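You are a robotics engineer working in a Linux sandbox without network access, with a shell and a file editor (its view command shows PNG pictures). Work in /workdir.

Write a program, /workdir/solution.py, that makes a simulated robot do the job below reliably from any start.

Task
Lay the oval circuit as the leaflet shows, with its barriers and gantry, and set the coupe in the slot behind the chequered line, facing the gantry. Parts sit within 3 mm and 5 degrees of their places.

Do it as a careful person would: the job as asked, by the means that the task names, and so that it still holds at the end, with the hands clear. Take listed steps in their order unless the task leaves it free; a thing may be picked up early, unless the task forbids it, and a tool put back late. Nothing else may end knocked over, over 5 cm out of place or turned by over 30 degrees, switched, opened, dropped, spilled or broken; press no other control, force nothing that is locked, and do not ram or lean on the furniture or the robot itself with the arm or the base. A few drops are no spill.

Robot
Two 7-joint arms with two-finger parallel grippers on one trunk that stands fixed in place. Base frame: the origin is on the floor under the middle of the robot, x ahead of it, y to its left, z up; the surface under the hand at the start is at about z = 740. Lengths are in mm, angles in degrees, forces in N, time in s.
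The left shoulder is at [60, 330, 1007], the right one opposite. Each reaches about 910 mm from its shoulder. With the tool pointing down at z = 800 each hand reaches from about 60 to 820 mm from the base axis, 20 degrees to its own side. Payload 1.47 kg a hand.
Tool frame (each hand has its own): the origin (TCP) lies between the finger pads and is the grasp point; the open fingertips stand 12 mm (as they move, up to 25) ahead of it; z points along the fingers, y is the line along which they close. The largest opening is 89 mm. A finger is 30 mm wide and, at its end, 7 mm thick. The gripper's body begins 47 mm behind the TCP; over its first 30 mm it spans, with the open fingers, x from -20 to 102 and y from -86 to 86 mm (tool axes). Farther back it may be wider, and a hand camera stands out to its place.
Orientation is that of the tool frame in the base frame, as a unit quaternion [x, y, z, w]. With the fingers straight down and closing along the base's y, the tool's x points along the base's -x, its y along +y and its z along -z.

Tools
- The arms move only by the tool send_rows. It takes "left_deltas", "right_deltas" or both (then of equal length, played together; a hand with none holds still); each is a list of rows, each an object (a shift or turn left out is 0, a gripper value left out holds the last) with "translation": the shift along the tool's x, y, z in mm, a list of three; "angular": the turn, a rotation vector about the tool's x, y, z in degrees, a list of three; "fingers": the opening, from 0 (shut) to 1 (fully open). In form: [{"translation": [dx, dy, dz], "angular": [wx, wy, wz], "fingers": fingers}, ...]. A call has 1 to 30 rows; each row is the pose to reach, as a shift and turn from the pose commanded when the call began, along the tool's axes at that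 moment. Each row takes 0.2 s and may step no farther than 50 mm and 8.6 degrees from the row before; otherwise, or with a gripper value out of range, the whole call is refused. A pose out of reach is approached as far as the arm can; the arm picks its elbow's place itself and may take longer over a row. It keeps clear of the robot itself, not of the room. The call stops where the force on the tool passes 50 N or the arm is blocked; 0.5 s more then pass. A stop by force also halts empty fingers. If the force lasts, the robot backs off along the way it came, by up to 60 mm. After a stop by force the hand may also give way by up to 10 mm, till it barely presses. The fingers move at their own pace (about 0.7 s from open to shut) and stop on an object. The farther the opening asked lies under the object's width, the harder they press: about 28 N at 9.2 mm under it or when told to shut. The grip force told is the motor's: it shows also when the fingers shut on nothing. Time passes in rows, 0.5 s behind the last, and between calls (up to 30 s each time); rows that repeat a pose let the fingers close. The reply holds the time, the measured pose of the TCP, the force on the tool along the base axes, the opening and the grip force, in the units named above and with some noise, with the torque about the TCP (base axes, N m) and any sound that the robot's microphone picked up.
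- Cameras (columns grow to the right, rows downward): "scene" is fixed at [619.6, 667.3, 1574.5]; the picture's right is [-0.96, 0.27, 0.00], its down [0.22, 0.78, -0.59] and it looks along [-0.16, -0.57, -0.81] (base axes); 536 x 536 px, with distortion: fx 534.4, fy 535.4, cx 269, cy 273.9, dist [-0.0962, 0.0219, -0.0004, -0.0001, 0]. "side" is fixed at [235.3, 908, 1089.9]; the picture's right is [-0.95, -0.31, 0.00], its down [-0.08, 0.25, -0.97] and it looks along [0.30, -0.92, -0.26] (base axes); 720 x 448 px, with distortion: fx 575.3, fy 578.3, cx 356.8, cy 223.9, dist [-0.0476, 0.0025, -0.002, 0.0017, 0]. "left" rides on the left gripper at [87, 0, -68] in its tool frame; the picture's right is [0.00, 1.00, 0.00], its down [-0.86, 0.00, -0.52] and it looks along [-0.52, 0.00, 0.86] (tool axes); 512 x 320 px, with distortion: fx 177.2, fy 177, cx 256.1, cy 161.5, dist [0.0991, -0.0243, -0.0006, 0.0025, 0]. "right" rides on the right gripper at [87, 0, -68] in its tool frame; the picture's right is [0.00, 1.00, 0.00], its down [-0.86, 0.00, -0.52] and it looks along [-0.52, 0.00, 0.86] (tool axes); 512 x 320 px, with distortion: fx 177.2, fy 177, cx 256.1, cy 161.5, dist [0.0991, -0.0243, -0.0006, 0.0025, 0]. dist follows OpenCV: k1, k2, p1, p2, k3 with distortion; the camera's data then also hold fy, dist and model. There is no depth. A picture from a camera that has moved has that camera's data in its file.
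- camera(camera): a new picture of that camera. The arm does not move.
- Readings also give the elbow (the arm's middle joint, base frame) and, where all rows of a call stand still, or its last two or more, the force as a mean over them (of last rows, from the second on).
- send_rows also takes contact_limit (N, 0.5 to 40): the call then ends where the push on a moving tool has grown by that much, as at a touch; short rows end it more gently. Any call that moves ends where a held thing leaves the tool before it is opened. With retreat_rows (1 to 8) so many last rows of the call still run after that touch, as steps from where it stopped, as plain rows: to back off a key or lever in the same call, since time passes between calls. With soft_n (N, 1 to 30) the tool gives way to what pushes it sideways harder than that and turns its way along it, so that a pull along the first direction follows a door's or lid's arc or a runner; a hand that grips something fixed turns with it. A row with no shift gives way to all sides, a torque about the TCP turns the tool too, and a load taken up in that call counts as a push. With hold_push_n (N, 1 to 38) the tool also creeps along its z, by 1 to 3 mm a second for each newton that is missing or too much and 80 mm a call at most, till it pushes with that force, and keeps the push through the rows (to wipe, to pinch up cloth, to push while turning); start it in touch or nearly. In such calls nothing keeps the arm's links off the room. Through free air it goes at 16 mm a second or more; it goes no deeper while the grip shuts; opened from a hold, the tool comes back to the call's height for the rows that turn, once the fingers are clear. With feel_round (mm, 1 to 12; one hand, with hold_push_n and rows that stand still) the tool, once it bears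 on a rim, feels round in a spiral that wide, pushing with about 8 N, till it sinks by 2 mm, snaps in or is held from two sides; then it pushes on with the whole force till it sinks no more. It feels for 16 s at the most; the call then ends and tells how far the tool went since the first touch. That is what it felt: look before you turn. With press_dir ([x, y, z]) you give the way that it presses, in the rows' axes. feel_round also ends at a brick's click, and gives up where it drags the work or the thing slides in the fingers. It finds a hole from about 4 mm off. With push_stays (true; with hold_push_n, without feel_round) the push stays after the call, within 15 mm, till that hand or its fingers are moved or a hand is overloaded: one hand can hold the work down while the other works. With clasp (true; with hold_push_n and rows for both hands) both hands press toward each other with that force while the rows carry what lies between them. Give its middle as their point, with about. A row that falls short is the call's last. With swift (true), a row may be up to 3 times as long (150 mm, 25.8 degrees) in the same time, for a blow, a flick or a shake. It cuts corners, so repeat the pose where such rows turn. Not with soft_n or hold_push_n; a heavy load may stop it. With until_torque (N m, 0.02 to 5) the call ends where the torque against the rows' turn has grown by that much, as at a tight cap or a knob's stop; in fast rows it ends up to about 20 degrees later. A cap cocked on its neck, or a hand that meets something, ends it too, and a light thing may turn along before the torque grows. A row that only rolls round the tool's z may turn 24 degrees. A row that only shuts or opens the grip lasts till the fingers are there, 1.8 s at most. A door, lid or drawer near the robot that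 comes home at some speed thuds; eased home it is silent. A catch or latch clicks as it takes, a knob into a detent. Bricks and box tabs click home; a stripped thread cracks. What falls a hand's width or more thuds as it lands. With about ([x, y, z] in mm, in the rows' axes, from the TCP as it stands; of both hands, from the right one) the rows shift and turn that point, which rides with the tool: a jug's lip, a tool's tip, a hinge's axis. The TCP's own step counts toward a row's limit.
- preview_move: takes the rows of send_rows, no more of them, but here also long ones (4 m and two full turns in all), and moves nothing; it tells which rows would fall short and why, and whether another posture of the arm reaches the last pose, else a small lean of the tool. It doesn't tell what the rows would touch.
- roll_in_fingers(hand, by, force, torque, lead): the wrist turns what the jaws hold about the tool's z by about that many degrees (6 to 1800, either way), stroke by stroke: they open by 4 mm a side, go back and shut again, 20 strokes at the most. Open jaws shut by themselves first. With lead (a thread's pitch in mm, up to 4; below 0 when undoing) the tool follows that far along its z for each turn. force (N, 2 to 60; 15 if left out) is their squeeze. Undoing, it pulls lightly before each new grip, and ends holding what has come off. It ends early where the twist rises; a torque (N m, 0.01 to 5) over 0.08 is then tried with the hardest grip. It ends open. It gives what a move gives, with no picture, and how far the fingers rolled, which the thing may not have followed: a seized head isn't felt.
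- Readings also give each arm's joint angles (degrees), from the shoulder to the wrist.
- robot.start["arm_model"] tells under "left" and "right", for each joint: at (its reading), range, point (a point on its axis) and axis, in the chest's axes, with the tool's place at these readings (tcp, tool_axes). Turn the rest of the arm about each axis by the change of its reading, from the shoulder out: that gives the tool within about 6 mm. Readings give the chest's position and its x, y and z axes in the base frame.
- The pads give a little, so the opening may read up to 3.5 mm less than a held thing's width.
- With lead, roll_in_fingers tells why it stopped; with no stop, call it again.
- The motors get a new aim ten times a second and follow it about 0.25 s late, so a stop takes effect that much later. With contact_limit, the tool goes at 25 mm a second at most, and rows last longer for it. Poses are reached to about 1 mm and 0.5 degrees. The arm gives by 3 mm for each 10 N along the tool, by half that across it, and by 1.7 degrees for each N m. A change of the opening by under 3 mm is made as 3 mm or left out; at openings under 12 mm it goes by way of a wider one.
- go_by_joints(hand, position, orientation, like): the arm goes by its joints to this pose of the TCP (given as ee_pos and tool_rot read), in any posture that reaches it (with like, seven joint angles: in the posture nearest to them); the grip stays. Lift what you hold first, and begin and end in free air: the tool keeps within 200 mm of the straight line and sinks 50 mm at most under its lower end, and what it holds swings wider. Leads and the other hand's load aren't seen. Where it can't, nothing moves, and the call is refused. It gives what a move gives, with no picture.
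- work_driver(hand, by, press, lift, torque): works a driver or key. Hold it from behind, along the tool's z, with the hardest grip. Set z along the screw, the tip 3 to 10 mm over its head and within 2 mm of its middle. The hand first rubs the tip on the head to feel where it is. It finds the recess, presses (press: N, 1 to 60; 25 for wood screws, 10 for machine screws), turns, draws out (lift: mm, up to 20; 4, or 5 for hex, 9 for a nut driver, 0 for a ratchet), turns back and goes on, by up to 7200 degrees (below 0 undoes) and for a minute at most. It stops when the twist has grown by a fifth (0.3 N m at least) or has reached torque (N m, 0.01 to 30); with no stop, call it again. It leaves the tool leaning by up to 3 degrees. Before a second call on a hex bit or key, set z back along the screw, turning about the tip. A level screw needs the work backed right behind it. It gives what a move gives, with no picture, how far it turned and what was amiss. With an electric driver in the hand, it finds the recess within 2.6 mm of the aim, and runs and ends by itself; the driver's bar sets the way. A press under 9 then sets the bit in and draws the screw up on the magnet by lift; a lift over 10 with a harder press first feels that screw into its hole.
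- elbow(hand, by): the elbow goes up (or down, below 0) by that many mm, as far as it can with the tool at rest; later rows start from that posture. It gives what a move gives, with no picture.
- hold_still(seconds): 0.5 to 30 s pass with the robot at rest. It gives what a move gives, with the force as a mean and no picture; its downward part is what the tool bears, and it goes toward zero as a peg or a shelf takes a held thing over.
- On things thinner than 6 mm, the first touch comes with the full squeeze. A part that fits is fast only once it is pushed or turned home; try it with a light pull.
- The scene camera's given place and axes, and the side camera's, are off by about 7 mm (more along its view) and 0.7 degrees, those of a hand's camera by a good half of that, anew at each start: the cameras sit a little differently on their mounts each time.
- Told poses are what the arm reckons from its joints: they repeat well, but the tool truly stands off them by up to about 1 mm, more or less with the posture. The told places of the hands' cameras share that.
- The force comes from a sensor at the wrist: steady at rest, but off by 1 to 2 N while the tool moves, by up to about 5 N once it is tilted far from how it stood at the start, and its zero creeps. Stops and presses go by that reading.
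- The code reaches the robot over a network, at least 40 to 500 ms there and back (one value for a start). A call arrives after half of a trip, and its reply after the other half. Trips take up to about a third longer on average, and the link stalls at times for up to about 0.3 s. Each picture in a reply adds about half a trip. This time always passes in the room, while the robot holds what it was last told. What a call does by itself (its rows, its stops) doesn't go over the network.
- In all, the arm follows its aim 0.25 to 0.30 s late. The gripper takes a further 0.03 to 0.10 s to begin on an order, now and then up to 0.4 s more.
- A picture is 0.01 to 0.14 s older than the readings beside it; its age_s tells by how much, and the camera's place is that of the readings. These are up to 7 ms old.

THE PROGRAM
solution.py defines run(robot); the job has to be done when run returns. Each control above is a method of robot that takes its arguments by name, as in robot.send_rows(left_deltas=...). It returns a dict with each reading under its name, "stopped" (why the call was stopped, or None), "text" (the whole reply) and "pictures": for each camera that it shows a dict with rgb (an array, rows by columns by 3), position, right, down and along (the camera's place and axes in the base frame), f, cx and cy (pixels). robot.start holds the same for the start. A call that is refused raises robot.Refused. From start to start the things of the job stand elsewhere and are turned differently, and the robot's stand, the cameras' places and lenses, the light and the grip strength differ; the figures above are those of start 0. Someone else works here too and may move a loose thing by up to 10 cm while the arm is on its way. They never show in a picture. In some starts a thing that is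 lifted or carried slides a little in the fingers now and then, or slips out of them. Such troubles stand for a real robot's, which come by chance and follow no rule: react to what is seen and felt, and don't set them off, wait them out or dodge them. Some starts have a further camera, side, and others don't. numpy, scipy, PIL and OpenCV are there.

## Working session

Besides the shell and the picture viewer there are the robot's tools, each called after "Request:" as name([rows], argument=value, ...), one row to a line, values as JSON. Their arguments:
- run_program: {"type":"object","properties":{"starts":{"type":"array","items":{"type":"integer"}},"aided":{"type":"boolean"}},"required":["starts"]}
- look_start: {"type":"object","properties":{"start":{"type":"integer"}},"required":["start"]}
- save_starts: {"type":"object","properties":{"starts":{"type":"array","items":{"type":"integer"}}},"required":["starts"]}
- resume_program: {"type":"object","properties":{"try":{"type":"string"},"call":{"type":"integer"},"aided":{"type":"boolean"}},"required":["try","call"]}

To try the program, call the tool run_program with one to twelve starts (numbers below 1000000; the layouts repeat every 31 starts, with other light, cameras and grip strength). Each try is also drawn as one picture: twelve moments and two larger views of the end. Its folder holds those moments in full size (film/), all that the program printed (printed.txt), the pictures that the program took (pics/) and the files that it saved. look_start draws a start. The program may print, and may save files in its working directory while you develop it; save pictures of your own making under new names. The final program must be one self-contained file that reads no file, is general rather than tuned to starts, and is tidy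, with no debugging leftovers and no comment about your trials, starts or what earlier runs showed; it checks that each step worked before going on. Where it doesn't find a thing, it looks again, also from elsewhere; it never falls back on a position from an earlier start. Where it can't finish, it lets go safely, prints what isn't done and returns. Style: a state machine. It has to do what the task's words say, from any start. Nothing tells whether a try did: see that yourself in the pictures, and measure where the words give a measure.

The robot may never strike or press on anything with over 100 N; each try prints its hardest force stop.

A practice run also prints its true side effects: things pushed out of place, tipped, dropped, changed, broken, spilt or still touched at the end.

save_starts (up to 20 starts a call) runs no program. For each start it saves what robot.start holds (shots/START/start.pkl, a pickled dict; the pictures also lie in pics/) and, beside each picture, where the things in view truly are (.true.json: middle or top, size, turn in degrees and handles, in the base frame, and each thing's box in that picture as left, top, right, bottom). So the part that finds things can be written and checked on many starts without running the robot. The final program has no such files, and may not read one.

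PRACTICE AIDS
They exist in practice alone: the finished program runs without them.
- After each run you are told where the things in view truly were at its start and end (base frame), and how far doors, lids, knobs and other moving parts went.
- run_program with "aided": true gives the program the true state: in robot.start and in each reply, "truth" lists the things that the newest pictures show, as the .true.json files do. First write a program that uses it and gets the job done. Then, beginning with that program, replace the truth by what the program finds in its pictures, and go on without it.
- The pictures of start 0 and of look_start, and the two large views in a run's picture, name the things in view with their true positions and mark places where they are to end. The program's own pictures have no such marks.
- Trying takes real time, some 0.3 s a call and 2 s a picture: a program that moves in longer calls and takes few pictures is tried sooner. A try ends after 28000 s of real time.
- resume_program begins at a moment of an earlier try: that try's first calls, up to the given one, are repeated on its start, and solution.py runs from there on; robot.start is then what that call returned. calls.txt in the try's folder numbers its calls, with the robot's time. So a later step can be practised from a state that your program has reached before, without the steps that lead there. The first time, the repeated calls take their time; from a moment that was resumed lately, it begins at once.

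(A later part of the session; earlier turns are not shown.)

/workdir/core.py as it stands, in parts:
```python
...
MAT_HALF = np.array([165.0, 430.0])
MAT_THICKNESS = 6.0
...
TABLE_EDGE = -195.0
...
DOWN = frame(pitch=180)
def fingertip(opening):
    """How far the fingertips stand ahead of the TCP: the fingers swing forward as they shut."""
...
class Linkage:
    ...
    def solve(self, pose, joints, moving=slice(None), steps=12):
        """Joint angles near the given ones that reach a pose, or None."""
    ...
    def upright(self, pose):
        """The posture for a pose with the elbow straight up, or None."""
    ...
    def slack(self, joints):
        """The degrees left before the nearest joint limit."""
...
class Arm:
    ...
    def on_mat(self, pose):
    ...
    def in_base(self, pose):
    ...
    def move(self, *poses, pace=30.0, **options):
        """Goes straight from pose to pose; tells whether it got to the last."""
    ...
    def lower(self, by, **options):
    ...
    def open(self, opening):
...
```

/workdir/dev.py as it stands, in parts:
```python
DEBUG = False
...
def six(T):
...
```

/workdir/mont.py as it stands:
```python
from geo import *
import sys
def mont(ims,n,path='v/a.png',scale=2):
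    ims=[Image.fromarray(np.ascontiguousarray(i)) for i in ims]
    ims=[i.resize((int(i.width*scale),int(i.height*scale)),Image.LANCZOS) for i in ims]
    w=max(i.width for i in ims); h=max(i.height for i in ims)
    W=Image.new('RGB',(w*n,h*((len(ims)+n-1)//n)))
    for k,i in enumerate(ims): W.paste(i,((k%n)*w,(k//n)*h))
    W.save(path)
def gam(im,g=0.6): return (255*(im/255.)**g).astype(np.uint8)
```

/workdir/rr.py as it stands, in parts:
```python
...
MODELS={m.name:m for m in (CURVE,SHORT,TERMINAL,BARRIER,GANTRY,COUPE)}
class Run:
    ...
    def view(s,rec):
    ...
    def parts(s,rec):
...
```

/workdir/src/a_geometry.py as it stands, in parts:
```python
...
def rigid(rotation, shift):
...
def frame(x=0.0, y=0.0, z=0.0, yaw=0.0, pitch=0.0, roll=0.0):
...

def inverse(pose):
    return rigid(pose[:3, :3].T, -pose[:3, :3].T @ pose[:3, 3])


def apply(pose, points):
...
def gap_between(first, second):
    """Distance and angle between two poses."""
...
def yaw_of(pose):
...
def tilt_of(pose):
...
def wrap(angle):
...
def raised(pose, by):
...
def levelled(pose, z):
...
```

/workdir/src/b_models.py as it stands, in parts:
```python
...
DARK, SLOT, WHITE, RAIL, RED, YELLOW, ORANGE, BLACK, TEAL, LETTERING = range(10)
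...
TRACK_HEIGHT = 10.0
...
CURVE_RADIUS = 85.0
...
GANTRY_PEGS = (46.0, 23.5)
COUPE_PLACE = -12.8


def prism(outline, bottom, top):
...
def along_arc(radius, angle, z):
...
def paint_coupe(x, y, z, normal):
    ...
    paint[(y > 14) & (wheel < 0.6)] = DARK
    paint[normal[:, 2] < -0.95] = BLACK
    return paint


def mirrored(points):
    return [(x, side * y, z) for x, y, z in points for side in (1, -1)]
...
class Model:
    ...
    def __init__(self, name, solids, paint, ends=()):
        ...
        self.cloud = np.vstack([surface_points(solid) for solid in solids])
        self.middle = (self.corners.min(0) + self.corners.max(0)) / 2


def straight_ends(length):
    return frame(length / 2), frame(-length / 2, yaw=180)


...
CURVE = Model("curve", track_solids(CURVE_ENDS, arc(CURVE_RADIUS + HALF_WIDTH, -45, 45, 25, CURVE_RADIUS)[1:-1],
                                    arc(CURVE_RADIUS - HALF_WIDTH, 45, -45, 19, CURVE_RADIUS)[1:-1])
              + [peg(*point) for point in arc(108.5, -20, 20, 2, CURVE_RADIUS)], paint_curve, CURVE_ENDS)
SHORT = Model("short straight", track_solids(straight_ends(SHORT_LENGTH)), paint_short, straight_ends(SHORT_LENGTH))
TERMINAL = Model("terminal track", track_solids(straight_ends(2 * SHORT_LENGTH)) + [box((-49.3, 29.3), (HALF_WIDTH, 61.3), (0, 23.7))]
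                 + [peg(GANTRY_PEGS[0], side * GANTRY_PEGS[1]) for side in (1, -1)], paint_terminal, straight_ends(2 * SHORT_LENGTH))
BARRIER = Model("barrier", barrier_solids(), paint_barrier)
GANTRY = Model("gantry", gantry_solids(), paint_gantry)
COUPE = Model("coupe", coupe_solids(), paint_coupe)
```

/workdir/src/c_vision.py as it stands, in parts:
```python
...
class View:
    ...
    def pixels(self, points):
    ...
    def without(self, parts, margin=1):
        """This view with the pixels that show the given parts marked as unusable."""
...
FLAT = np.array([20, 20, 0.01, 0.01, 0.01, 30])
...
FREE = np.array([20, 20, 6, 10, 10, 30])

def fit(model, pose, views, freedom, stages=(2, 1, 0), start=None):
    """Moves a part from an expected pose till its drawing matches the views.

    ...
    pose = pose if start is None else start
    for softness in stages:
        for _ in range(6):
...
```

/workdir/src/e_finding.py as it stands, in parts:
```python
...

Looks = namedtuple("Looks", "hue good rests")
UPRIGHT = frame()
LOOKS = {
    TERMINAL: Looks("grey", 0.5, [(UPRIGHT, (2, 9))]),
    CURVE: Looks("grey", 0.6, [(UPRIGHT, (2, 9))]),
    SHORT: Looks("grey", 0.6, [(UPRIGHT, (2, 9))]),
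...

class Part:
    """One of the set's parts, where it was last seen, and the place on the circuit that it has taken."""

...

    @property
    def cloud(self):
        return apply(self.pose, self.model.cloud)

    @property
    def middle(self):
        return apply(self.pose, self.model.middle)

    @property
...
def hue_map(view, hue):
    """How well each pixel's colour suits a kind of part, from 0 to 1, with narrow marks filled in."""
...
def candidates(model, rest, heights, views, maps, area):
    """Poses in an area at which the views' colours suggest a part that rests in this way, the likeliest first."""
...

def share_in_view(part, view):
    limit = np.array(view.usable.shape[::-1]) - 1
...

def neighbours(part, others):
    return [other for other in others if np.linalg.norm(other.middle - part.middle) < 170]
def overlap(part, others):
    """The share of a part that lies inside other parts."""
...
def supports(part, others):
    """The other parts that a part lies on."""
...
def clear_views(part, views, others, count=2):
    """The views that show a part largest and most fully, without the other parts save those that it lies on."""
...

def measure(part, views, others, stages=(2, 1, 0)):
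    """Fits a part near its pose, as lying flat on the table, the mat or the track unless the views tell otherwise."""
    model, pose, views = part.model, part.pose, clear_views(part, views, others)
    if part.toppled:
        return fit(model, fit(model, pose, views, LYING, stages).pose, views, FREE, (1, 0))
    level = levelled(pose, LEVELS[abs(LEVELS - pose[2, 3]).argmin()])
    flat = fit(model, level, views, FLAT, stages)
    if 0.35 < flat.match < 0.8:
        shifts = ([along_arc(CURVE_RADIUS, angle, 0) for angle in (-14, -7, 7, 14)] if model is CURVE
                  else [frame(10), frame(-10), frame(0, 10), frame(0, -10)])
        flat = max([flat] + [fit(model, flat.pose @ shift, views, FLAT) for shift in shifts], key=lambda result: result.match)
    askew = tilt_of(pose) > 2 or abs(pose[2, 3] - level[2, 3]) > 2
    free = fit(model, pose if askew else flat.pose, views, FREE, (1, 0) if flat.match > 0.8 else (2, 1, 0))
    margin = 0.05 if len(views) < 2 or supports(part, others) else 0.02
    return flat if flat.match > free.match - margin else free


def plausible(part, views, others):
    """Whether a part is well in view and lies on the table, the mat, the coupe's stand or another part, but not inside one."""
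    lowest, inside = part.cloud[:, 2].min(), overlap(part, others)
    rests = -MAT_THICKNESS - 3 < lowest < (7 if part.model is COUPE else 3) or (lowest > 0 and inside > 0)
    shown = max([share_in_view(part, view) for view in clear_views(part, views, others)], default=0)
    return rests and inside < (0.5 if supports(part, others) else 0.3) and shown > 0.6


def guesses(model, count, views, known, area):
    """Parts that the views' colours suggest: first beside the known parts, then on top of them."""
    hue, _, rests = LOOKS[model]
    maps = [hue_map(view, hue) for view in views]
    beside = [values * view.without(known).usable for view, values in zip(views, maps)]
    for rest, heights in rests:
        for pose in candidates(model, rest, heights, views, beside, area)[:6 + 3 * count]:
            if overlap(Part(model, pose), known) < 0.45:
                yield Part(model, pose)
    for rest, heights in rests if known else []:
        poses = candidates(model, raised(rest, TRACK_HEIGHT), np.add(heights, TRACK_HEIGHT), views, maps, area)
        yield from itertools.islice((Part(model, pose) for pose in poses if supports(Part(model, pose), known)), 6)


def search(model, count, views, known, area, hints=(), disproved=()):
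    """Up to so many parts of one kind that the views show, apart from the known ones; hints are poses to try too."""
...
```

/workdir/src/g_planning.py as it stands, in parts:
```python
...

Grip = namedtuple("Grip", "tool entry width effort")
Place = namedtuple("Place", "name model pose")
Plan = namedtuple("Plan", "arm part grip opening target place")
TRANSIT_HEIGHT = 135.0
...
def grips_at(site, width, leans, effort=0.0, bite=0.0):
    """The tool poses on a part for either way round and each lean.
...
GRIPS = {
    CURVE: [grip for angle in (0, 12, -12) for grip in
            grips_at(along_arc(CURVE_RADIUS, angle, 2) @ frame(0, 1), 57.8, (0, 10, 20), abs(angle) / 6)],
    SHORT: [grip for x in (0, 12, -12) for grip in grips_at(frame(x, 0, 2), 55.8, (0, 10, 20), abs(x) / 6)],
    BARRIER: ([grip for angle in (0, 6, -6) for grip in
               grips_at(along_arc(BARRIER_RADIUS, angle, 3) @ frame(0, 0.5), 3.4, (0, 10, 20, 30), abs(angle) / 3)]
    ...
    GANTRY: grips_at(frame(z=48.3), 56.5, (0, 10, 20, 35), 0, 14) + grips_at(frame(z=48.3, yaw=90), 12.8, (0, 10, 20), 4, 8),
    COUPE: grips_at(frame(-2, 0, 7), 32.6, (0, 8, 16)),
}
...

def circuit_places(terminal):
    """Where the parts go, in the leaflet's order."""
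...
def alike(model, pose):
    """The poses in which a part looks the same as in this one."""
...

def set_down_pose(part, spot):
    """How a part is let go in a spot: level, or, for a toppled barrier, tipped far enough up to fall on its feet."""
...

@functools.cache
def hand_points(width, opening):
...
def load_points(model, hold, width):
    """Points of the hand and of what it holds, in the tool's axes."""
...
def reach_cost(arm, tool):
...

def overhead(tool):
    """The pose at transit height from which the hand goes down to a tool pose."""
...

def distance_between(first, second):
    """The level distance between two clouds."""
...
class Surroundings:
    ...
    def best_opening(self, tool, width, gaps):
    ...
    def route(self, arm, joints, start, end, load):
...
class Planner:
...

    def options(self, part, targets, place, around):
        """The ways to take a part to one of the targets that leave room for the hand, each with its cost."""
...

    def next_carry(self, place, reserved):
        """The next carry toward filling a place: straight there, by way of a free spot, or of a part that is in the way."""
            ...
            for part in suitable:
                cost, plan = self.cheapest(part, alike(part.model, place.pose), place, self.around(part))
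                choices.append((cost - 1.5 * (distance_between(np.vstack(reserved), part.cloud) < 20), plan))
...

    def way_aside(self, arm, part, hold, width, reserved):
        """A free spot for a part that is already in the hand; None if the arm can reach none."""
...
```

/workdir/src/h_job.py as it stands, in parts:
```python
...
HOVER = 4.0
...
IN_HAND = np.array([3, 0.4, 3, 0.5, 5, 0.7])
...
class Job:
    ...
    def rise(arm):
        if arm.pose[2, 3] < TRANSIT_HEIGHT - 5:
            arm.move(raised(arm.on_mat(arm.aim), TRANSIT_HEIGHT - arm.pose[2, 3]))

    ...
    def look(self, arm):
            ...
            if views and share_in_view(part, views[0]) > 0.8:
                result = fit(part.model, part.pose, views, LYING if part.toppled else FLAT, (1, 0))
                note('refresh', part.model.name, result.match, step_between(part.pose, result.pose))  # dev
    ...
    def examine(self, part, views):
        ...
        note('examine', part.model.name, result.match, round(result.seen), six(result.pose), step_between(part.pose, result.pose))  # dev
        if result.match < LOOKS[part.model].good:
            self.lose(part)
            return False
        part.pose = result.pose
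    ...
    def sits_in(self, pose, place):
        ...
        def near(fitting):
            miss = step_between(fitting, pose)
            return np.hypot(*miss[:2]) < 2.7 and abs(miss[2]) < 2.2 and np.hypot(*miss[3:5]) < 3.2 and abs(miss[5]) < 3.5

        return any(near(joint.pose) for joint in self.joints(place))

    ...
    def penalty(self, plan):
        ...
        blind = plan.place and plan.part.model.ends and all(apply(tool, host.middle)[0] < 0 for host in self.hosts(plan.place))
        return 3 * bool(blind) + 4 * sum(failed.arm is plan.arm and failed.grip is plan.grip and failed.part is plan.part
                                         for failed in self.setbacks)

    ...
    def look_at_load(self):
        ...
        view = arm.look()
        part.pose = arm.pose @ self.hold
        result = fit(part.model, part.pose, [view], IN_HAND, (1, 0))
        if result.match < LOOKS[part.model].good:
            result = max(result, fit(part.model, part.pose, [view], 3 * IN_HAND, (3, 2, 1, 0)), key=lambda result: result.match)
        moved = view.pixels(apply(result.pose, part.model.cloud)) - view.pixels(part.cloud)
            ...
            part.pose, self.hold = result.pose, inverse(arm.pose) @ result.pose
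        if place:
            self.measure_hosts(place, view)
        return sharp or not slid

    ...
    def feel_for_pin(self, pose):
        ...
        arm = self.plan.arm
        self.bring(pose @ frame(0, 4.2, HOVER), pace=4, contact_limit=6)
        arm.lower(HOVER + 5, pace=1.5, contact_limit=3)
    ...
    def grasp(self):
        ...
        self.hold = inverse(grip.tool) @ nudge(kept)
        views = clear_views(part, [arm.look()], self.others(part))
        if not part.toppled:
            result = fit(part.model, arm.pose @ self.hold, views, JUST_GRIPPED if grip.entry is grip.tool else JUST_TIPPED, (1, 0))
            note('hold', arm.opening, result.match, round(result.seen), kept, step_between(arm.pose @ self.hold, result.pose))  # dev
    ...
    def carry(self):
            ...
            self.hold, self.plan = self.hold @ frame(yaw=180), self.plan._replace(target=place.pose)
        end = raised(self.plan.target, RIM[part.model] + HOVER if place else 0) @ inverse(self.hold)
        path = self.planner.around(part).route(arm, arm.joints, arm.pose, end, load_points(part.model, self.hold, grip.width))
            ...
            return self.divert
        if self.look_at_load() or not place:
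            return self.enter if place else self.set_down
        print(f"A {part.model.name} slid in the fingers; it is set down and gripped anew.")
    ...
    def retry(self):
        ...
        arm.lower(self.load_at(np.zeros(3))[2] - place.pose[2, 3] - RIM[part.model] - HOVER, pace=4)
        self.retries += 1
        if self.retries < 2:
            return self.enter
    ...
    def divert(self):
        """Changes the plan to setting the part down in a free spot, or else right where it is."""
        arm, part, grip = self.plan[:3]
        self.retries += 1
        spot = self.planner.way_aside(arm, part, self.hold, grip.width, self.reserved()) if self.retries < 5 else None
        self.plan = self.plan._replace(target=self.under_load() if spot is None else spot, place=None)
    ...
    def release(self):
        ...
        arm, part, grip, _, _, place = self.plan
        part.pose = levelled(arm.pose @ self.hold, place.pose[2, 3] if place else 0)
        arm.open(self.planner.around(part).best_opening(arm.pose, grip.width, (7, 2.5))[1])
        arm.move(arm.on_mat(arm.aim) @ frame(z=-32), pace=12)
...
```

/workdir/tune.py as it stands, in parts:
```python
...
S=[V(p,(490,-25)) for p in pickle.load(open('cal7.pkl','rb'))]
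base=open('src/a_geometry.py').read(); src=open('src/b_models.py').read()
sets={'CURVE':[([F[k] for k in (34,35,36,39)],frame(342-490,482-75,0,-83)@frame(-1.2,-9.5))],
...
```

View /workdir/v/q1.png

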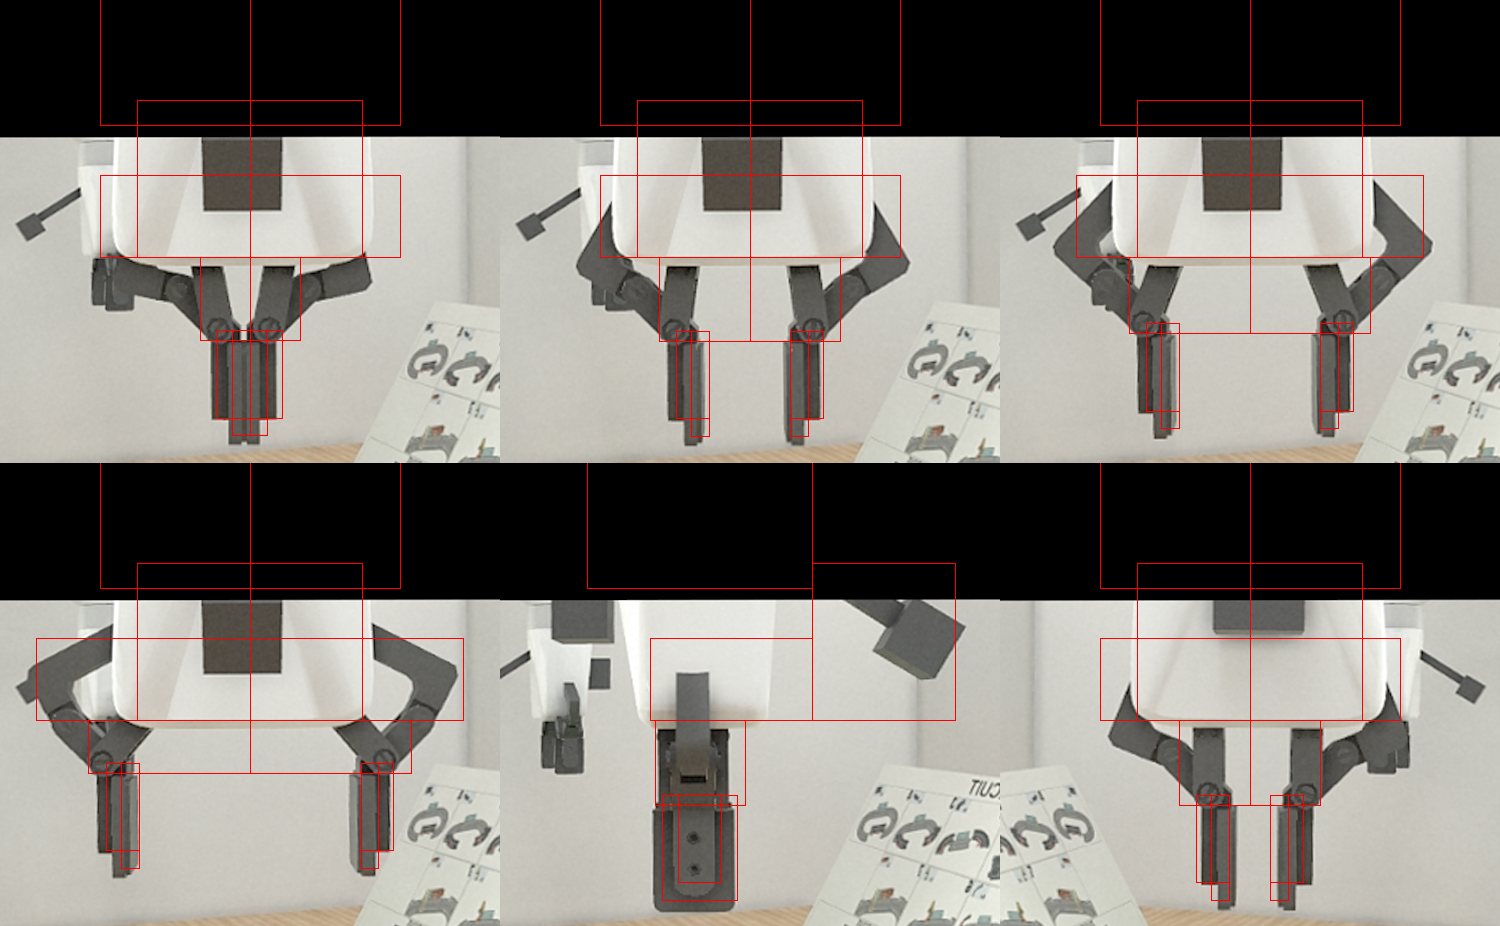

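```bash
cd /workdir && cp -r src src_old2 && cat > ed1.py <<'EOF'
import re
def sub(f,a,b,n=1):
    s=open('src/'+f).read(); assert s.count(a)>=1,(f,a); assert n!=1 or s.count(a)==1,(f,a,s.count(a)); open('src/'+f,'w').write(s.replace(a,b))
def between(f,a,b,new):
    s=open('src/'+f).read(); i=s.index(a); j=s.index(b,i) if b else len(s); open('src/'+f,'w').write(s[:i]+new+s[j:])
EOF
cat > e.py <<'EOF'
from ed1 import *
# models
sub('b_models.py',"""    paint[normal[:, 2] < -0.95] = BLACK
    return paint


def mirrored""","""    paint[(normal[:, 2] < -0.9) & (y < 9) & (abs(x - 0.5) < 27.5)] = BLACK
    return paint


def mirrored""")
sub('b_models.py',"""        self.middle = (self.corners.min(0) + self.corners.max(0)) / 2
""","""        self.middle = (self.corners.min(0) + self.corners.max(0)) / 2

    def resting(self, **turn):
        \"\"\"The pose in which the part, turned this way, touches level ground.\"\"\"
        return raised(frame(**turn), -apply(frame(**turn), self.corners)[:, 2].min())
""")
sub('b_models.py',"COUPE_PLACE = -12.8\n","COUPE_PLACE = -12.8\nSTAND_HEIGHT = 5.0\n")
sub('a_geometry.py',"""def inverse(pose):""","""UPRIGHT = frame()


def inverse(pose):""")
# fit
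between('c_vision.py',"LYING = ","FREE = ","")
between('c_vision.py',"def fit(model","    for softness in stages:",'''def fit(model, pose, views, freedom, stages=(2, 1, 0), axes=UPRIGHT):
    """Moves a part from an expected pose till its drawing matches the views.

    freedom tells how far off that pose may be, along and about the axes of a frame in which the part has the pose axes.
    """
    stiffness = np.kron(np.eye(2), axes[:3, :3]) / freedom[:, None]
    expected, prior = pose, stiffness.T @ stiffness
''')
# finding
between('e_finding.py',"Looks = namedtuple","class Part:",'''class Rest:
    """A way in which a part lies on level ground, and two heights at which its colour then shows."""

    def __init__(self, pose, *heights):
        self.pose, self.heights = pose, np.array(heights)


HOLLOW_UP, ARCHED = Rest(BARRIER.resting(roll=90), 3, 8), Rest(BARRIER.resting(roll=-90), 9, 14)
FACE_DOWN, ON_ONE_LEG = Rest(GANTRY.resting(pitch=94.7), 4, 10), Rest(GANTRY.resting(roll=90), 49, 54)
ON_SIDE = {side: Rest(COUPE.resting(roll=90 * side), 10, 24) for side in (1, -1)}
ON_ROOF = Rest(COUPE.resting(pitch=165.4), 9, 14)

Looks = namedtuple("Looks", "hue good rests")
LOOKS = {
    TERMINAL: Looks("grey", 0.5, [Rest(UPRIGHT, 2, 9)]),
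    CURVE: Looks("grey", 0.6, [Rest(UPRIGHT, 2, 9)]),
    SHORT: Looks("grey", 0.6, [Rest(UPRIGHT, 2, 9)]),
    COUPE: Looks("orange", 0.45, [Rest(UPRIGHT, 9, 14), ON_ROOF, *ON_SIDE.values()]),
    GANTRY: Looks("yellow", 0.6, [Rest(UPRIGHT, 44, 54), FACE_DOWN, ON_ONE_LEG]),
    BARRIER: Looks("pale", 0.65, [Rest(UPRIGHT, 2, 14), ARCHED, HOLLOW_UP]),
}
SEARCH_CELL = 2.0
SEARCH_X, SEARCH_Y = np.arange(TABLE_EDGE, 280, SEARCH_CELL), np.arange(-580, 580, SEARCH_CELL)
LEVELS = [-MAT_THICKNESS, 0.0, TRACK_HEIGHT]


''')
sub('e_finding.py','''    @property
    def toppled(self):
        return tilt_of(self.pose) > 50
''','''    @property
    def rest(self):
        return max(LOOKS[self.model].rests, key=lambda rest: rest.pose[2, :3] @ self.pose[2, :3])

    @property
    def toppled(self):
        return self.rest.pose is not UPRIGHT
''')
between('e_finding.py',"def share_in_view","def neighbours",'''def share_in_view(part, view, values=None):
    """The share of a part that a view shows, each point weighted by a map of the view if one is given."""
    limit = np.array(view.usable.shape[::-1]) - 1
    cols, rows = pixels = np.rint(np.clip(view.pixels(part.cloud[::7]), 0, limit)).astype(int).T
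    shown = view.usable[rows, cols] & (pixels.T % limit > 0).all(1)
    return np.mean(shown if values is None else shown * values[rows, cols])


''')
between('e_finding.py',"def measure(","def search(",'''def measure(part, views, others, stages=(2, 1, 0)):
    """Fits a part near its pose, as lying flat on the table, the mat or the track unless the views tell otherwise."""
    model, rest, views = part.model, part.rest.pose, clear_views(part, views, others)
    footing = part.pose @ inverse(rest)
    level = min(LEVELS + [STAND_HEIGHT] * (model is COUPE), key=lambda level: abs(level - footing[2, 3]))
    flat = fit(model, levelled(footing, level) @ rest, views, FLAT, stages, rest)
    if 0.35 < flat.match < 0.8:
        shifts = ([along_arc(CURVE_RADIUS, angle, 0) for angle in (-14, -7, 7, 14)] if model is CURVE
                  else [frame(10), frame(-10), frame(0, 10), frame(0, -10)])
        retries = [fit(model, flat.pose @ inverse(rest) @ shift @ rest, views, FLAT, axes=rest) for shift in shifts]
        flat = max([flat] + retries, key=lambda result: result.match)
    askew = tilt_of(footing) > 2 or abs(footing[2, 3] - level) > 2
    free = fit(model, part.pose if askew else flat.pose, views, FREE, (1, 0) if flat.match > 0.8 else (2, 1, 0), rest)
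    margin = 0.05 if len(views) < 2 or supports(part, others) else 0.02
    return flat if flat.match > free.match - margin else free


def plausible(part, views, others):
    """Whether a part is well in view, has its colour, and lies on the table, the mat, the stand or another part."""
    lowest, inside, views = part.cloud[:, 2].min(), overlap(part, others), clear_views(part, views, others)
    rests = -MAT_THICKNESS - 3 < lowest < 3 + STAND_HEIGHT * (part.model is COUPE) or (lowest > 0 and inside > 0)
    shown = max([share_in_view(part, view) for view in views], default=0)
    coloured = max([share_in_view(part, view, hue_map(view, LOOKS[part.model].hue)) for view in views], default=0)
    if DEBUG: print('       coloured %.2f shown %.2f lowest %.1f inside %.2f' % (coloured, shown, lowest, inside))  # dev
    return rests and inside < (0.5 if supports(part, others) else 0.3) and shown > 0.6 and coloured > 0.2 * shown


def guesses(model, count, views, known, area):
    """Parts that the views' colours suggest: first beside the known parts, then on top of them."""
    hue, _, rests = LOOKS[model]
    maps = [hue_map(view, hue) for view in views]
    beside = [values * view.without(known).usable for view, values in zip(views, maps)]
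    for rest in rests:
        for pose in candidates(model, rest.pose, rest.heights, views, beside, area)[:6 + 3 * count]:
            if overlap(Part(model, pose), known) < 0.45:
                yield Part(model, pose)
    for rest in rests if known else []:
        poses = candidates(model, raised(rest.pose, TRACK_HEIGHT), rest.heights + TRACK_HEIGHT, views, maps, area)
        yield from itertools.islice((Part(model, pose) for pose in poses if supports(Part(model, pose), known)), 6)


''')
# planning
sub('g_planning.py','"tool entry width effort")','"tool entry width effort stance", defaults=[UPRIGHT])')
between('g_planning.py',"    COUPE: grips_at(frame(-2","def circuit_places",'''    COUPE: [grip for lean, z in ((0, 6.7), (8, 6.0), (16, 5.4)) for grip in grips_at(frame(-2, 0, z), 32.6, [lean])],
}


def lying_grips(rest, point, yaw, width, leans, stance=None):
    """Grips on a point of a toppled part, which is then let go in the given stance, or else as it lay."""
    site = rigid(rest.pose[:3, :3].T, point) @ frame(yaw=yaw)
    return [grip._replace(stance=rest.pose if stance is None else stance) for grip in grips_at(site, width, leans)]


# These grips turn a toppled part upright, or far enough for it to fall on its feet.
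RIGHTING = {
    HOLLOW_UP: [grip for x in (39.5, -39.5) for grip in lying_grips(HOLLOW_UP, (x, 7.8, 10), 90, 12, (35, 45, 55), frame(z=14))],
    ARCHED: lying_grips(ARCHED, (0, 3, 8), 0, 16, [0], BARRIER.resting(roll=-40)),
    FACE_DOWN: lying_grips(FACE_DOWN, (4, 0, 48), 0, 56.5, (35, 45, 55), UPRIGHT),
    ON_ONE_LEG: lying_grips(ON_ONE_LEG, (0, 8, 48), 90, 12.8, [45], UPRIGHT),
    ON_ROOF: lying_grips(ON_ROOF, (-8, 0, 15), 0, 32.6, [55], COUPE.resting(pitch=65)),
    **{rest: lying_grips(rest, (0, -13 * side, 13), 90, 70, (35, 45), frame(z=11)) for side, rest in ON_SIDE.items()},
}
# These need less room, and only move it.
SHIFTING = {
    HOLLOW_UP: [grip for side in (1, -1) for point, yaw, width in (((30 * side, 2, 8), 0, 16), ((39.5 * side, 8, 7), 90, 12))
                for grip in lying_grips(HOLLOW_UP, point, yaw, width, (0, 15))],
    ARCHED: [grip for point in ((0, 5, 8), (22, 8, 8), (-22, 8, 8)) for grip in lying_grips(ARCHED, point, 0, 16, (0, 15))],
    FACE_DOWN: [grip for point, yaw, width in (((3, 0, 48), 0, 56.5), ((3, 0, 48.3), 90, 15.2), ((4, 0, 5), 0, 55.8))
                for grip in lying_grips(FACE_DOWN, point, yaw, width, (0, 15))],
    ON_ONE_LEG: lying_grips(ON_ONE_LEG, (0, 8, 48), 90, 12.8, (0, 15)),
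    ON_ROOF: lying_grips(ON_ROOF, (-4, 0, 12), 0, 32.6, (0, 15)),
    **{rest: lying_grips(rest, (0, -4 * side, 8), 90, 70, (0, 15)) + lying_grips(rest, (-8, -4 * side, 9.8), 0, 19, (0, 15))
       for side, rest in ON_SIDE.items()},
}


''')
between('g_planning.py',"def set_down_pose","@functools.cache",'''def way_in(plan):
    """The pose above which a carry ends: the coupe comes to its place from the infield, not over the gantry."""
    return plan.target @ frame(-10, -CURVE_RADIUS) if plan.place and plan.part.model is COUPE else plan.target


def hand_boxes(width, opening):
    """Low and high corners of boxes round the hand's +y half while its fingers go between these openings."""
    outer, tip = opening / 2, fingertip(width)
    return np.array([[(-15, width / 2, tip - 42), (15, outer + 7, tip)],
                     [(-8, width / 2, tip - 42), (8, outer + 14, tip - 8)],
                     [(-15, 0, -47), (15, outer + 19, tip - 41)],
                     [(-8, 0, -60), (8, outer + 33, tip - 48)],
                     [(-8, 0, -80), (8, outer + 51, tip - 59)],
                     [(-22, 0, -100), (35, 54, -47)],
                     [(35, 0, -110), (95, 15, -64)],
                     [(95, 0, -110), (110, 15, -76)],
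                     [(-45, 0, -200), (45, 60, -100)]])


''')
between('g_planning.py',"def overhead(tool)","def distance_between",'''def transit_height(tool):
    return TRANSIT_HEIGHT + 1.5 * max(tilt_of(tool @ DOWN) - 20, 0)


def overhead(tool):
    """The pose at transit height from which the hand goes down to a tool pose."""
    tool = tool @ frame(z=-40)
    return raised(tool, max(transit_height(tool) - tool[2, 3], 10))


''')
between('g_planning.py',"    def options(self","    def next_carry",'''    def options(self, part, grips, targets, place, around):
        """The ways to take a part to one of the targets that leave room for the hand, each with its cost."""
        options = []
        for grip in grips:
            start, poses = part.pose @ grip.entry, [target @ grip.stance for target in targets]
            reaches = [(reach_cost(arm, start) + reach_cost(arm, pose @ grip.tool), arm, pose) for arm in self.arms for pose in poses]
            reaches = [entry for entry in reaches if entry[0] < np.inf]
            cost, opening = around.best_opening(start, grip.width, (9, 4, 2.5)) if reaches else (np.inf, None)
            cost += grip.effort + (tilt_of(start @ DOWN) / 20) ** 2 + 8 * max(-start[2, 0] - 0.35, 0)
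            for reach, arm, pose in reaches if cost < np.inf else []:
                plan, end = Plan(arm, part, grip, opening, pose, place), pose @ grip.tool
                total = (cost + reach + self.penalty(plan) + around.best_opening(end, grip.width, (2.5,))[0] / 3
                         + abs(wrap(yaw_of(end) - yaw_of(start))) / 200 + np.linalg.norm(end[:2, 3] - start[:2, 3]) / 400)
                options.append((total, plan))
        return options

    @staticmethod
    def workable(plan, around):
        """Whether the arm's joints allow all of a plan."""
        arm, start = plan.arm, plan.part.pose @ plan.grip.entry
        joints = arm.linkage.upright(arm.in_base(overhead(start)))
        if joints is None or arm.linkage.slack(joints) < 7:
            return False
        joints = arm.linkage.solve(arm.in_base(start), joints)
        load = load_points(plan.part.model, inverse(plan.grip.tool), plan.grip.width)
        return joints is not None and around.route(arm, joints, start, way_in(plan) @ plan.grip.tool, load) is not None

    def cheapest(self, part, grips, targets, place, around, dearest=np.inf):
        """The cost of the cheapest workable plan that takes a part to one of the targets, and that plan."""
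        for cost, plan in sorted(self.options(part, grips, targets, place, around), key=lambda option: option[0])[:16]:
            if cost < dearest and self.workable(plan, around):
                return cost, plan
        return np.inf, None

    def straight_to(self, part, place, around):
        grips = [] if part.toppled else GRIPS[part.model]
        return self.cheapest(part, grips, alike(part.model, place.pose), place, around)

    @staticmethod
    def free_spots(model, stance, taken):
        """Level poses on the mat, well clear of the taken points, over which a part may be let go in a stance."""
        taken, outline, spots = cKDTree(np.vstack(taken)[:, :2]), apply(stance, model.cloud[::23]), []
        for x, y, yaw in itertools.product(range(-125, 126, 25), range(-375, 376, 25), range(0, 360, 45)):
            pose = frame(x, y, 0, yaw)
            points = apply(pose, outline)[:, :2]
            beside_stand = (points[:, 0] > 35) & (points[:, 1] < -305)
            if (abs(points) < MAT_HALF - 8).all() and not beside_stand.any() and taken.query(points, distance_upper_bound=28)[0].min() > 27:
                spots.append(pose)
        return spots

    def to_free_spot(self, part, grips, around, reserved, aim, onward=None):
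        """The cost of and a plan for setting a part down near a pose; onward gives the cost of going on from there."""
        def awkwardness(spot):
            reach = sorted(min(reach_cost(arm, spot @ frame(z=30) @ DOWN), 9) for arm in self.arms)
            return reach[0] + (reach[1] if onward else 0) + gap_between(spot, aim)[0] / 200

        spots = sorted(self.free_spots(part.model, grips[0].stance, [around.points] + reserved), key=awkwardness)
        best = np.inf, None
        for spot in spots[:16] + spots[16::max(len(spots) // 40, 1) | 1]:
            cost, plan = self.cheapest(part, grips, [spot], None, around, best[0])
            if plan and onward:
                cost += onward(Part(part.model, plan.target))
            if cost < best[0]:
                best = cost, plan
            if best[0] < (7 if onward else 4):
                break
        return best

    def aside(self, part, reserved, place=None):
        """The cost of and a plan for setting a part down in a free spot; given a place, one from which it can go on there.

        A toppled part is stood up on the way, or else is first taken to where there is room for that.
        """
        def to_place(moved):
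            return self.straight_to(moved, place, around)[0]

        def to_its_feet(moved):
            spots = [moved.pose @ inverse(part.rest.pose) @ frame(yaw=yaw) for yaw in range(0, 360, 90)]
            return self.cheapest(moved, RIGHTING[part.rest], spots, None, around)[0]

        around = self.around(part)
        if not part.toppled:
            return self.to_free_spot(part, GRIPS[part.model], around, reserved, *(place.pose, to_place) if place else [part.pose])
        cost, plan = self.to_free_spot(part, RIGHTING[part.rest], around, reserved, part.pose)
        return (cost, plan) if plan else self.to_free_spot(part, SHIFTING[part.rest], around, reserved, part.pose, to_its_feet)

''')
sub('g_planning.py',"self.cheapest(part, alike(part.model, place.pose), place, self.around(part))","self.straight_to(part, place, self.around(part))")
between('g_planning.py',"    def way_aside",None,'''    def way_aside(self, plan, hold, reserved):
        """A free spot for the part that is already in the hand; None if the arm can reach none."""
        arm, part, grip = plan[:3]
        around, load, here = self.around(part), load_points(part.model, hold, grip.width), arm.pose @ hold
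        poses = [spot @ grip.stance for spot in self.free_spots(part.model, grip.stance, [around.points] + reserved)]
        for pose in sorted(poses, key=lambda pose: np.dot(gap_between(here, pose), (1, 0.7)))[:200]:
            end = pose @ inverse(hold)
            if (reach_cost(arm, end) + around.best_opening(end, grip.width, (2.5,))[0] < np.inf
                    and around.route(arm, arm.joints, arm.pose, end, load)):
                return pose
        return None
''')
# job
sub('h_job.py','''        if arm.pose[2, 3] < TRANSIT_HEIGHT - 5:
            arm.move(raised(arm.on_mat(arm.aim), TRANSIT_HEIGHT - arm.pose[2, 3]))''','''        lack = transit_height(arm.pose) - arm.pose[2, 3]
        if lack > 5:
            arm.lower(-lack)''')
sub('h_job.py',"LYING if part.toppled else FLAT, (1, 0))","FLAT, (1, 0), part.rest.pose)")
sub('h_job.py',"""        if result.match < LOOKS[part.model].good:
            self.lose(part)
            return False""","""        if result.match < LOOKS[part.model].good - 0.12 * (gap_between(part.pose, result.pose)[0] < 3):
            self.lose(part)
            return False""")
sub('h_job.py',"""            return np.hypot(*miss[:2]) < 2.7 and""","""            return np.hypot(*miss[:2]) < slack and""")
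sub('h_job.py',"""        return any(near(joint.pose) for joint in self.joints(place))""","""        slack = 2.0 if place.model is COUPE else 4.0
        return any(near(joint.pose) for joint in self.joints(place))""")
sub('h_job.py',"""        return 3 * bool(blind) + 4 * sum(failed.arm is plan.arm and failed.grip is plan.grip and failed.part is plan.part
                                         for failed in self.setbacks)""","""        return 3 * bool(blind) + 4 * sum(failed.arm is plan.arm and failed.grip is plan.grip
                                         and (failed.part is plan.part or plan.part.toppled) for failed in self.setbacks)""")
sub('h_job.py',"[view], IN_HAND, (1, 0))","[view], IN_HAND, (1, 0), self.hold)")
sub('h_job.py',"""            result = max(result, fit(part.model, part.pose, [view], 3 * IN_HAND, (3, 2, 1, 0)), key=lambda result: result.match)""",
"""            wider = fit(part.model, part.pose, [view], 3 * IN_HAND, (3, 2, 1, 0), self.hold)
            result = max(result, wider, key=lambda result: result.match)""")
sub('h_job.py',"""        if place:
            self.measure_hosts(place, view)
        return sharp""","""        self.measure_hosts(place, view)
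        return sharp""")
sub('h_job.py',"frame(0, 4.2, HOVER)","frame(0, -4.2, HOVER)")
sub('h_job.py',"""        views = clear_views(part, [arm.look()], self.others(part))
        if not part.toppled:
""","""        if part.toppled:
            self.setbacks.append(self.plan)
        else:
            views = clear_views(part, [arm.look()], self.others(part))
""")
sub('h_job.py',"end = raised(self.plan.target, RIM","end = raised(way_in(self.plan), RIM")
sub('h_job.py',"""        if self.look_at_load() or not place:
            return self.enter if place else self.set_down""","""        if not place or self.look_at_load():
            return self.enter if place else self.set_down""")
sub('h_job.py',"""        arm, part, grip = self.plan[:3]
        self.retries += 1
        spot = self.planner.way_aside(arm, part, self.hold, grip.width, self.reserved()) if""","""        self.retries += 1
        spot = self.planner.way_aside(self.plan, self.hold, self.reserved()) if""")
sub('h_job.py',"""        part.pose = levelled(arm.pose @ self.hold, place.pose[2, 3] if place else 0)
""","""        part.pose = arm.pose @ self.hold
        if tilt_of(part.pose) < 75:
            part.pose = levelled(part.pose, place.pose[2, 3] if place else 0)
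""")
EOF
python e.py && ./mk.sh && grep -n "start=" src/*.py; python q2.py 2>&1 | grep -B1 -E " 0\.[6-9][0-9]* [0-9]+ " | cut -c1-150
```

```text
       coloured 0.87 shown 1.00 lowest 0.0 inside 0.00
     barrier [135. 190.   0. -90.   0.   0.] [133.14 190.41   0.   -89.92  -0.     0.  ] 0.92 1923 0.0 True
--
       coloured 0.87 shown 1.00 lowest 0.0 inside 0.00
     barrier [ 135. -334.    0.  -90.    0.    0.] [ 132.99 -334.75    0.    -90.04   -0.      0.  ] 0.89 1446 0.0 True
--
       coloured 0.85 shown 1.00 lowest -0.0 inside 0.00
     barrier [ 127.  -154.     0.    82.5    0.     0. ] [ 125.06 -157.69    0.     79.52   -0.      0.  ] 0.89 1625 0.0 True
--
       coloured 0.85 shown 1.00 lowest 0.0 inside 0.00
     barrier [135. 336.   0. -90.   0.   0.] [133.35 335.34   0.   -89.91  -0.     0.  ] 0.64 1481 0.0 True
--
       coloured 0.45 shown 1.00 lowest -5.4 inside 0.26
     barrier [129.   190.    16.05 -90.     0.   -90.  ] [137.35 190.73   8.56 -81.29  13.19 -16.41] 0.61 2440 0.26 True
--
       coloured 0.44 shown 1.00 lowest 6.1 inside 0.36
     barrier [ 129.   -336.     16.05  -90.      0.    -90.  ] [ 134.92 -329.31   12.31  -89.82    1.26  -19.36] 0.6 1647 0.36 True
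       coloured 0.51 shown 1.00 lowest 3.4 inside 0.21
     barrier [ 145.   -336.     16.05   90.      0.    -90.  ] [ 142.54 -327.94   23.43   87.33    1.66 -160.94] 0.61 1606 0.21 True
--
       coloured 0.27 shown 0.52 lowest -4.5 inside 0.00
     barrier [-181.   -434.     16.05   90.      0.    -90.  ] [-167.39 -453.51   22.02   73.12  -20.08  -54.51] 0.72 1807 0.0 False
--
       coloured 0.32 shown 0.88 lowest -0.0 inside 0.12
     barrier [-181.   -236.     16.05   90.      0.    -90.  ] [-190.74 -267.17   16.05   92.15   -0.    -90.  ] 0.9 685 0.12 True
```

```bash
cd /workdir && cat > q4.py <<'EOF'
"""re-run recorded searches: python q4.py 014 [model]"""
from rr import *
import core,collections
stat=collections.defaultdict(list)
for d in sorted(glob.glob('runs/%s*'%sys.argv[1])):
    R=Run(d[5:])
    for s in R.searches:
        if len(sys.argv)>2 and sys.argv[2] not in s['model']: continue
        if len(s['views'])>12: continue
        views=[R.view(x) for x in s['views']]; known=R.parts(s['known']); m=MODELS[s['model']]
        area=np.unpackbits(s['area'])[:len(SEARCH_X)*len(SEARCH_Y)].reshape(len(SEARCH_X),-1)>0
        t=time.time(); f=search(m,s['count'],views,known,area,s['hints'])
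        for p in f:
            vs=clear_views(p,views,known)
            c=max(share_in_view(p,v,hue_map(v,LOOKS[m].hue)) for v in vs)/max(share_in_view(p,v) for v in vs)
            stat[m.name].append(round(c,2))
            if min([gap_between(p.pose,q)[0] for q in s['found']],default=99)>2: print(d,s['call'],m.name,'NEW',six(p.pose).round(),'col %.2f'%c,'%.0fs'%(time.time()-t))
        for q in s['found']:
            if min([gap_between(p.pose,q)[0] for p in f],default=99)>2: print(d,s['call'],m.name,'GONE',six(q).round())
for k,v in stat.items(): print(k,len(v),np.sort(v)[:6],np.median(v))
EOF
(timeout 560 python q4.py '014_start[3-9]' > v/o1.txt 2>&1 &) ; timeout 560 python q4.py '014_start[01]' > v/o2.txt 2>&1; sleep 20; cat v/o1.txt v/o2.txt
```

```text
Traceback (most recent call last):
  File "/workdir/q4.py", line 12, in <module>
    t=time.time(); f=search(m,s['count'],views,known,area,s['hints'])
                     ~~~~~~^^^^^^^^^^^^^^^^^^^^^^^^^^^^^^^^^^^^^^^^^^
  File "/workdir/core.py", line 806, in search
    if DEBUG: print('    ', model.name, six(guess.pose), six(result.pose), round(result.match, 2), round(result.seen), round(overlap(part, known + sure), 2), plausible(part, views, known + sure))  # dev
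       ^^^^^
NameError: name 'DEBUG' is not defined
Traceback (most recent call last):
  File "/workdir/q4.py", line 12, in <module>
    t=time.time(); f=search(m,s['count'],views,known,area,s['hints'])
                     ~~~~~~^^^^^^^^^^^^^^^^^^^^^^^^^^^^^^^^^^^^^^^^^^
  File "/workdir/core.py", line 806, in search
    if DEBUG: print('    ', model.name, six(guess.pose), six(result.pose), round(result.match, 2), round(result.seen), round(overlap(part, known + sure), 2), plausible(part, views, known + sure))  # dev
       ^^^^^
NameError: name 'DEBUG' is not defined
```

```bash
cd /workdir && echo "import core; core.DEBUG=False; core.six=six" >> dv.py; export OMP_NUM_THREADS=1 OPENBLAS_NUM_THREADS=1; timeout 560 python q4.py '014_start[3-9]' > v/o1.txt 2>&1 & 
cd /workdir; timeout 560 python q4.py '014_start[01]' > v/o2.txt 2>&1; wait; cat v/o1.txt v/o2.txt
```

```text
runs/014_start4 427 coupe NEW [  24.   45.   18. -114.   12. -177.] col 0.39 34s
runs/014_start4 444 coupe NEW [  24.   45.   18. -114.   12. -177.] col 0.39 24s
runs/014_start4 515 coupe NEW [  24.   45.   19. -114.   12. -178.] col 0.39 4s
runs/014_start4 587 coupe NEW [  24.   45.   19. -115.   12. -178.] col 0.39 5s
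terminal track 6 [0.7  0.73 0.74 0.74 0.74 0.76] 0.74
curve 28 [0.65 0.66 0.66 0.68 0.68 0.69] 0.74
short straight 14 [0.68 0.69 0.69 0.72 0.72 0.73] 0.74
coupe 11 [0.39 0.39 0.39 0.39 0.65 0.65] 0.65
gantry 7 [0.41 0.52 0.56 0.6  0.63 0.67] 0.6
barrier 25 [0.84 0.87 0.88 0.88 0.88 0.88] 0.9
runs/014_start13 18 barrier NEW [-191. -267.   16.   92.   -0.  -90.] col 0.37 15s
runs/014_start13 18 barrier GONE [-174.   71.   15.   89.   -5.  -77.]
terminal track 6 [0.69 0.7  0.72 0.73 0.74 0.76] 0.725
curve 26 [0.68 0.69 0.69 0.69 0.7  0.7 ] 0.73
short straight 16 [0.69 0.7  0.71 0.71 0.72 0.72] 0.73
coupe 6 [0.58 0.6  0.66 0.67 0.68 0.71] 0.665
gantry 6 [0.37 0.41 0.49 0.53 0.57 0.7 ] 0.51
barrier 31 [0.37 0.82 0.84 0.85 0.85 0.86] 0.89
```

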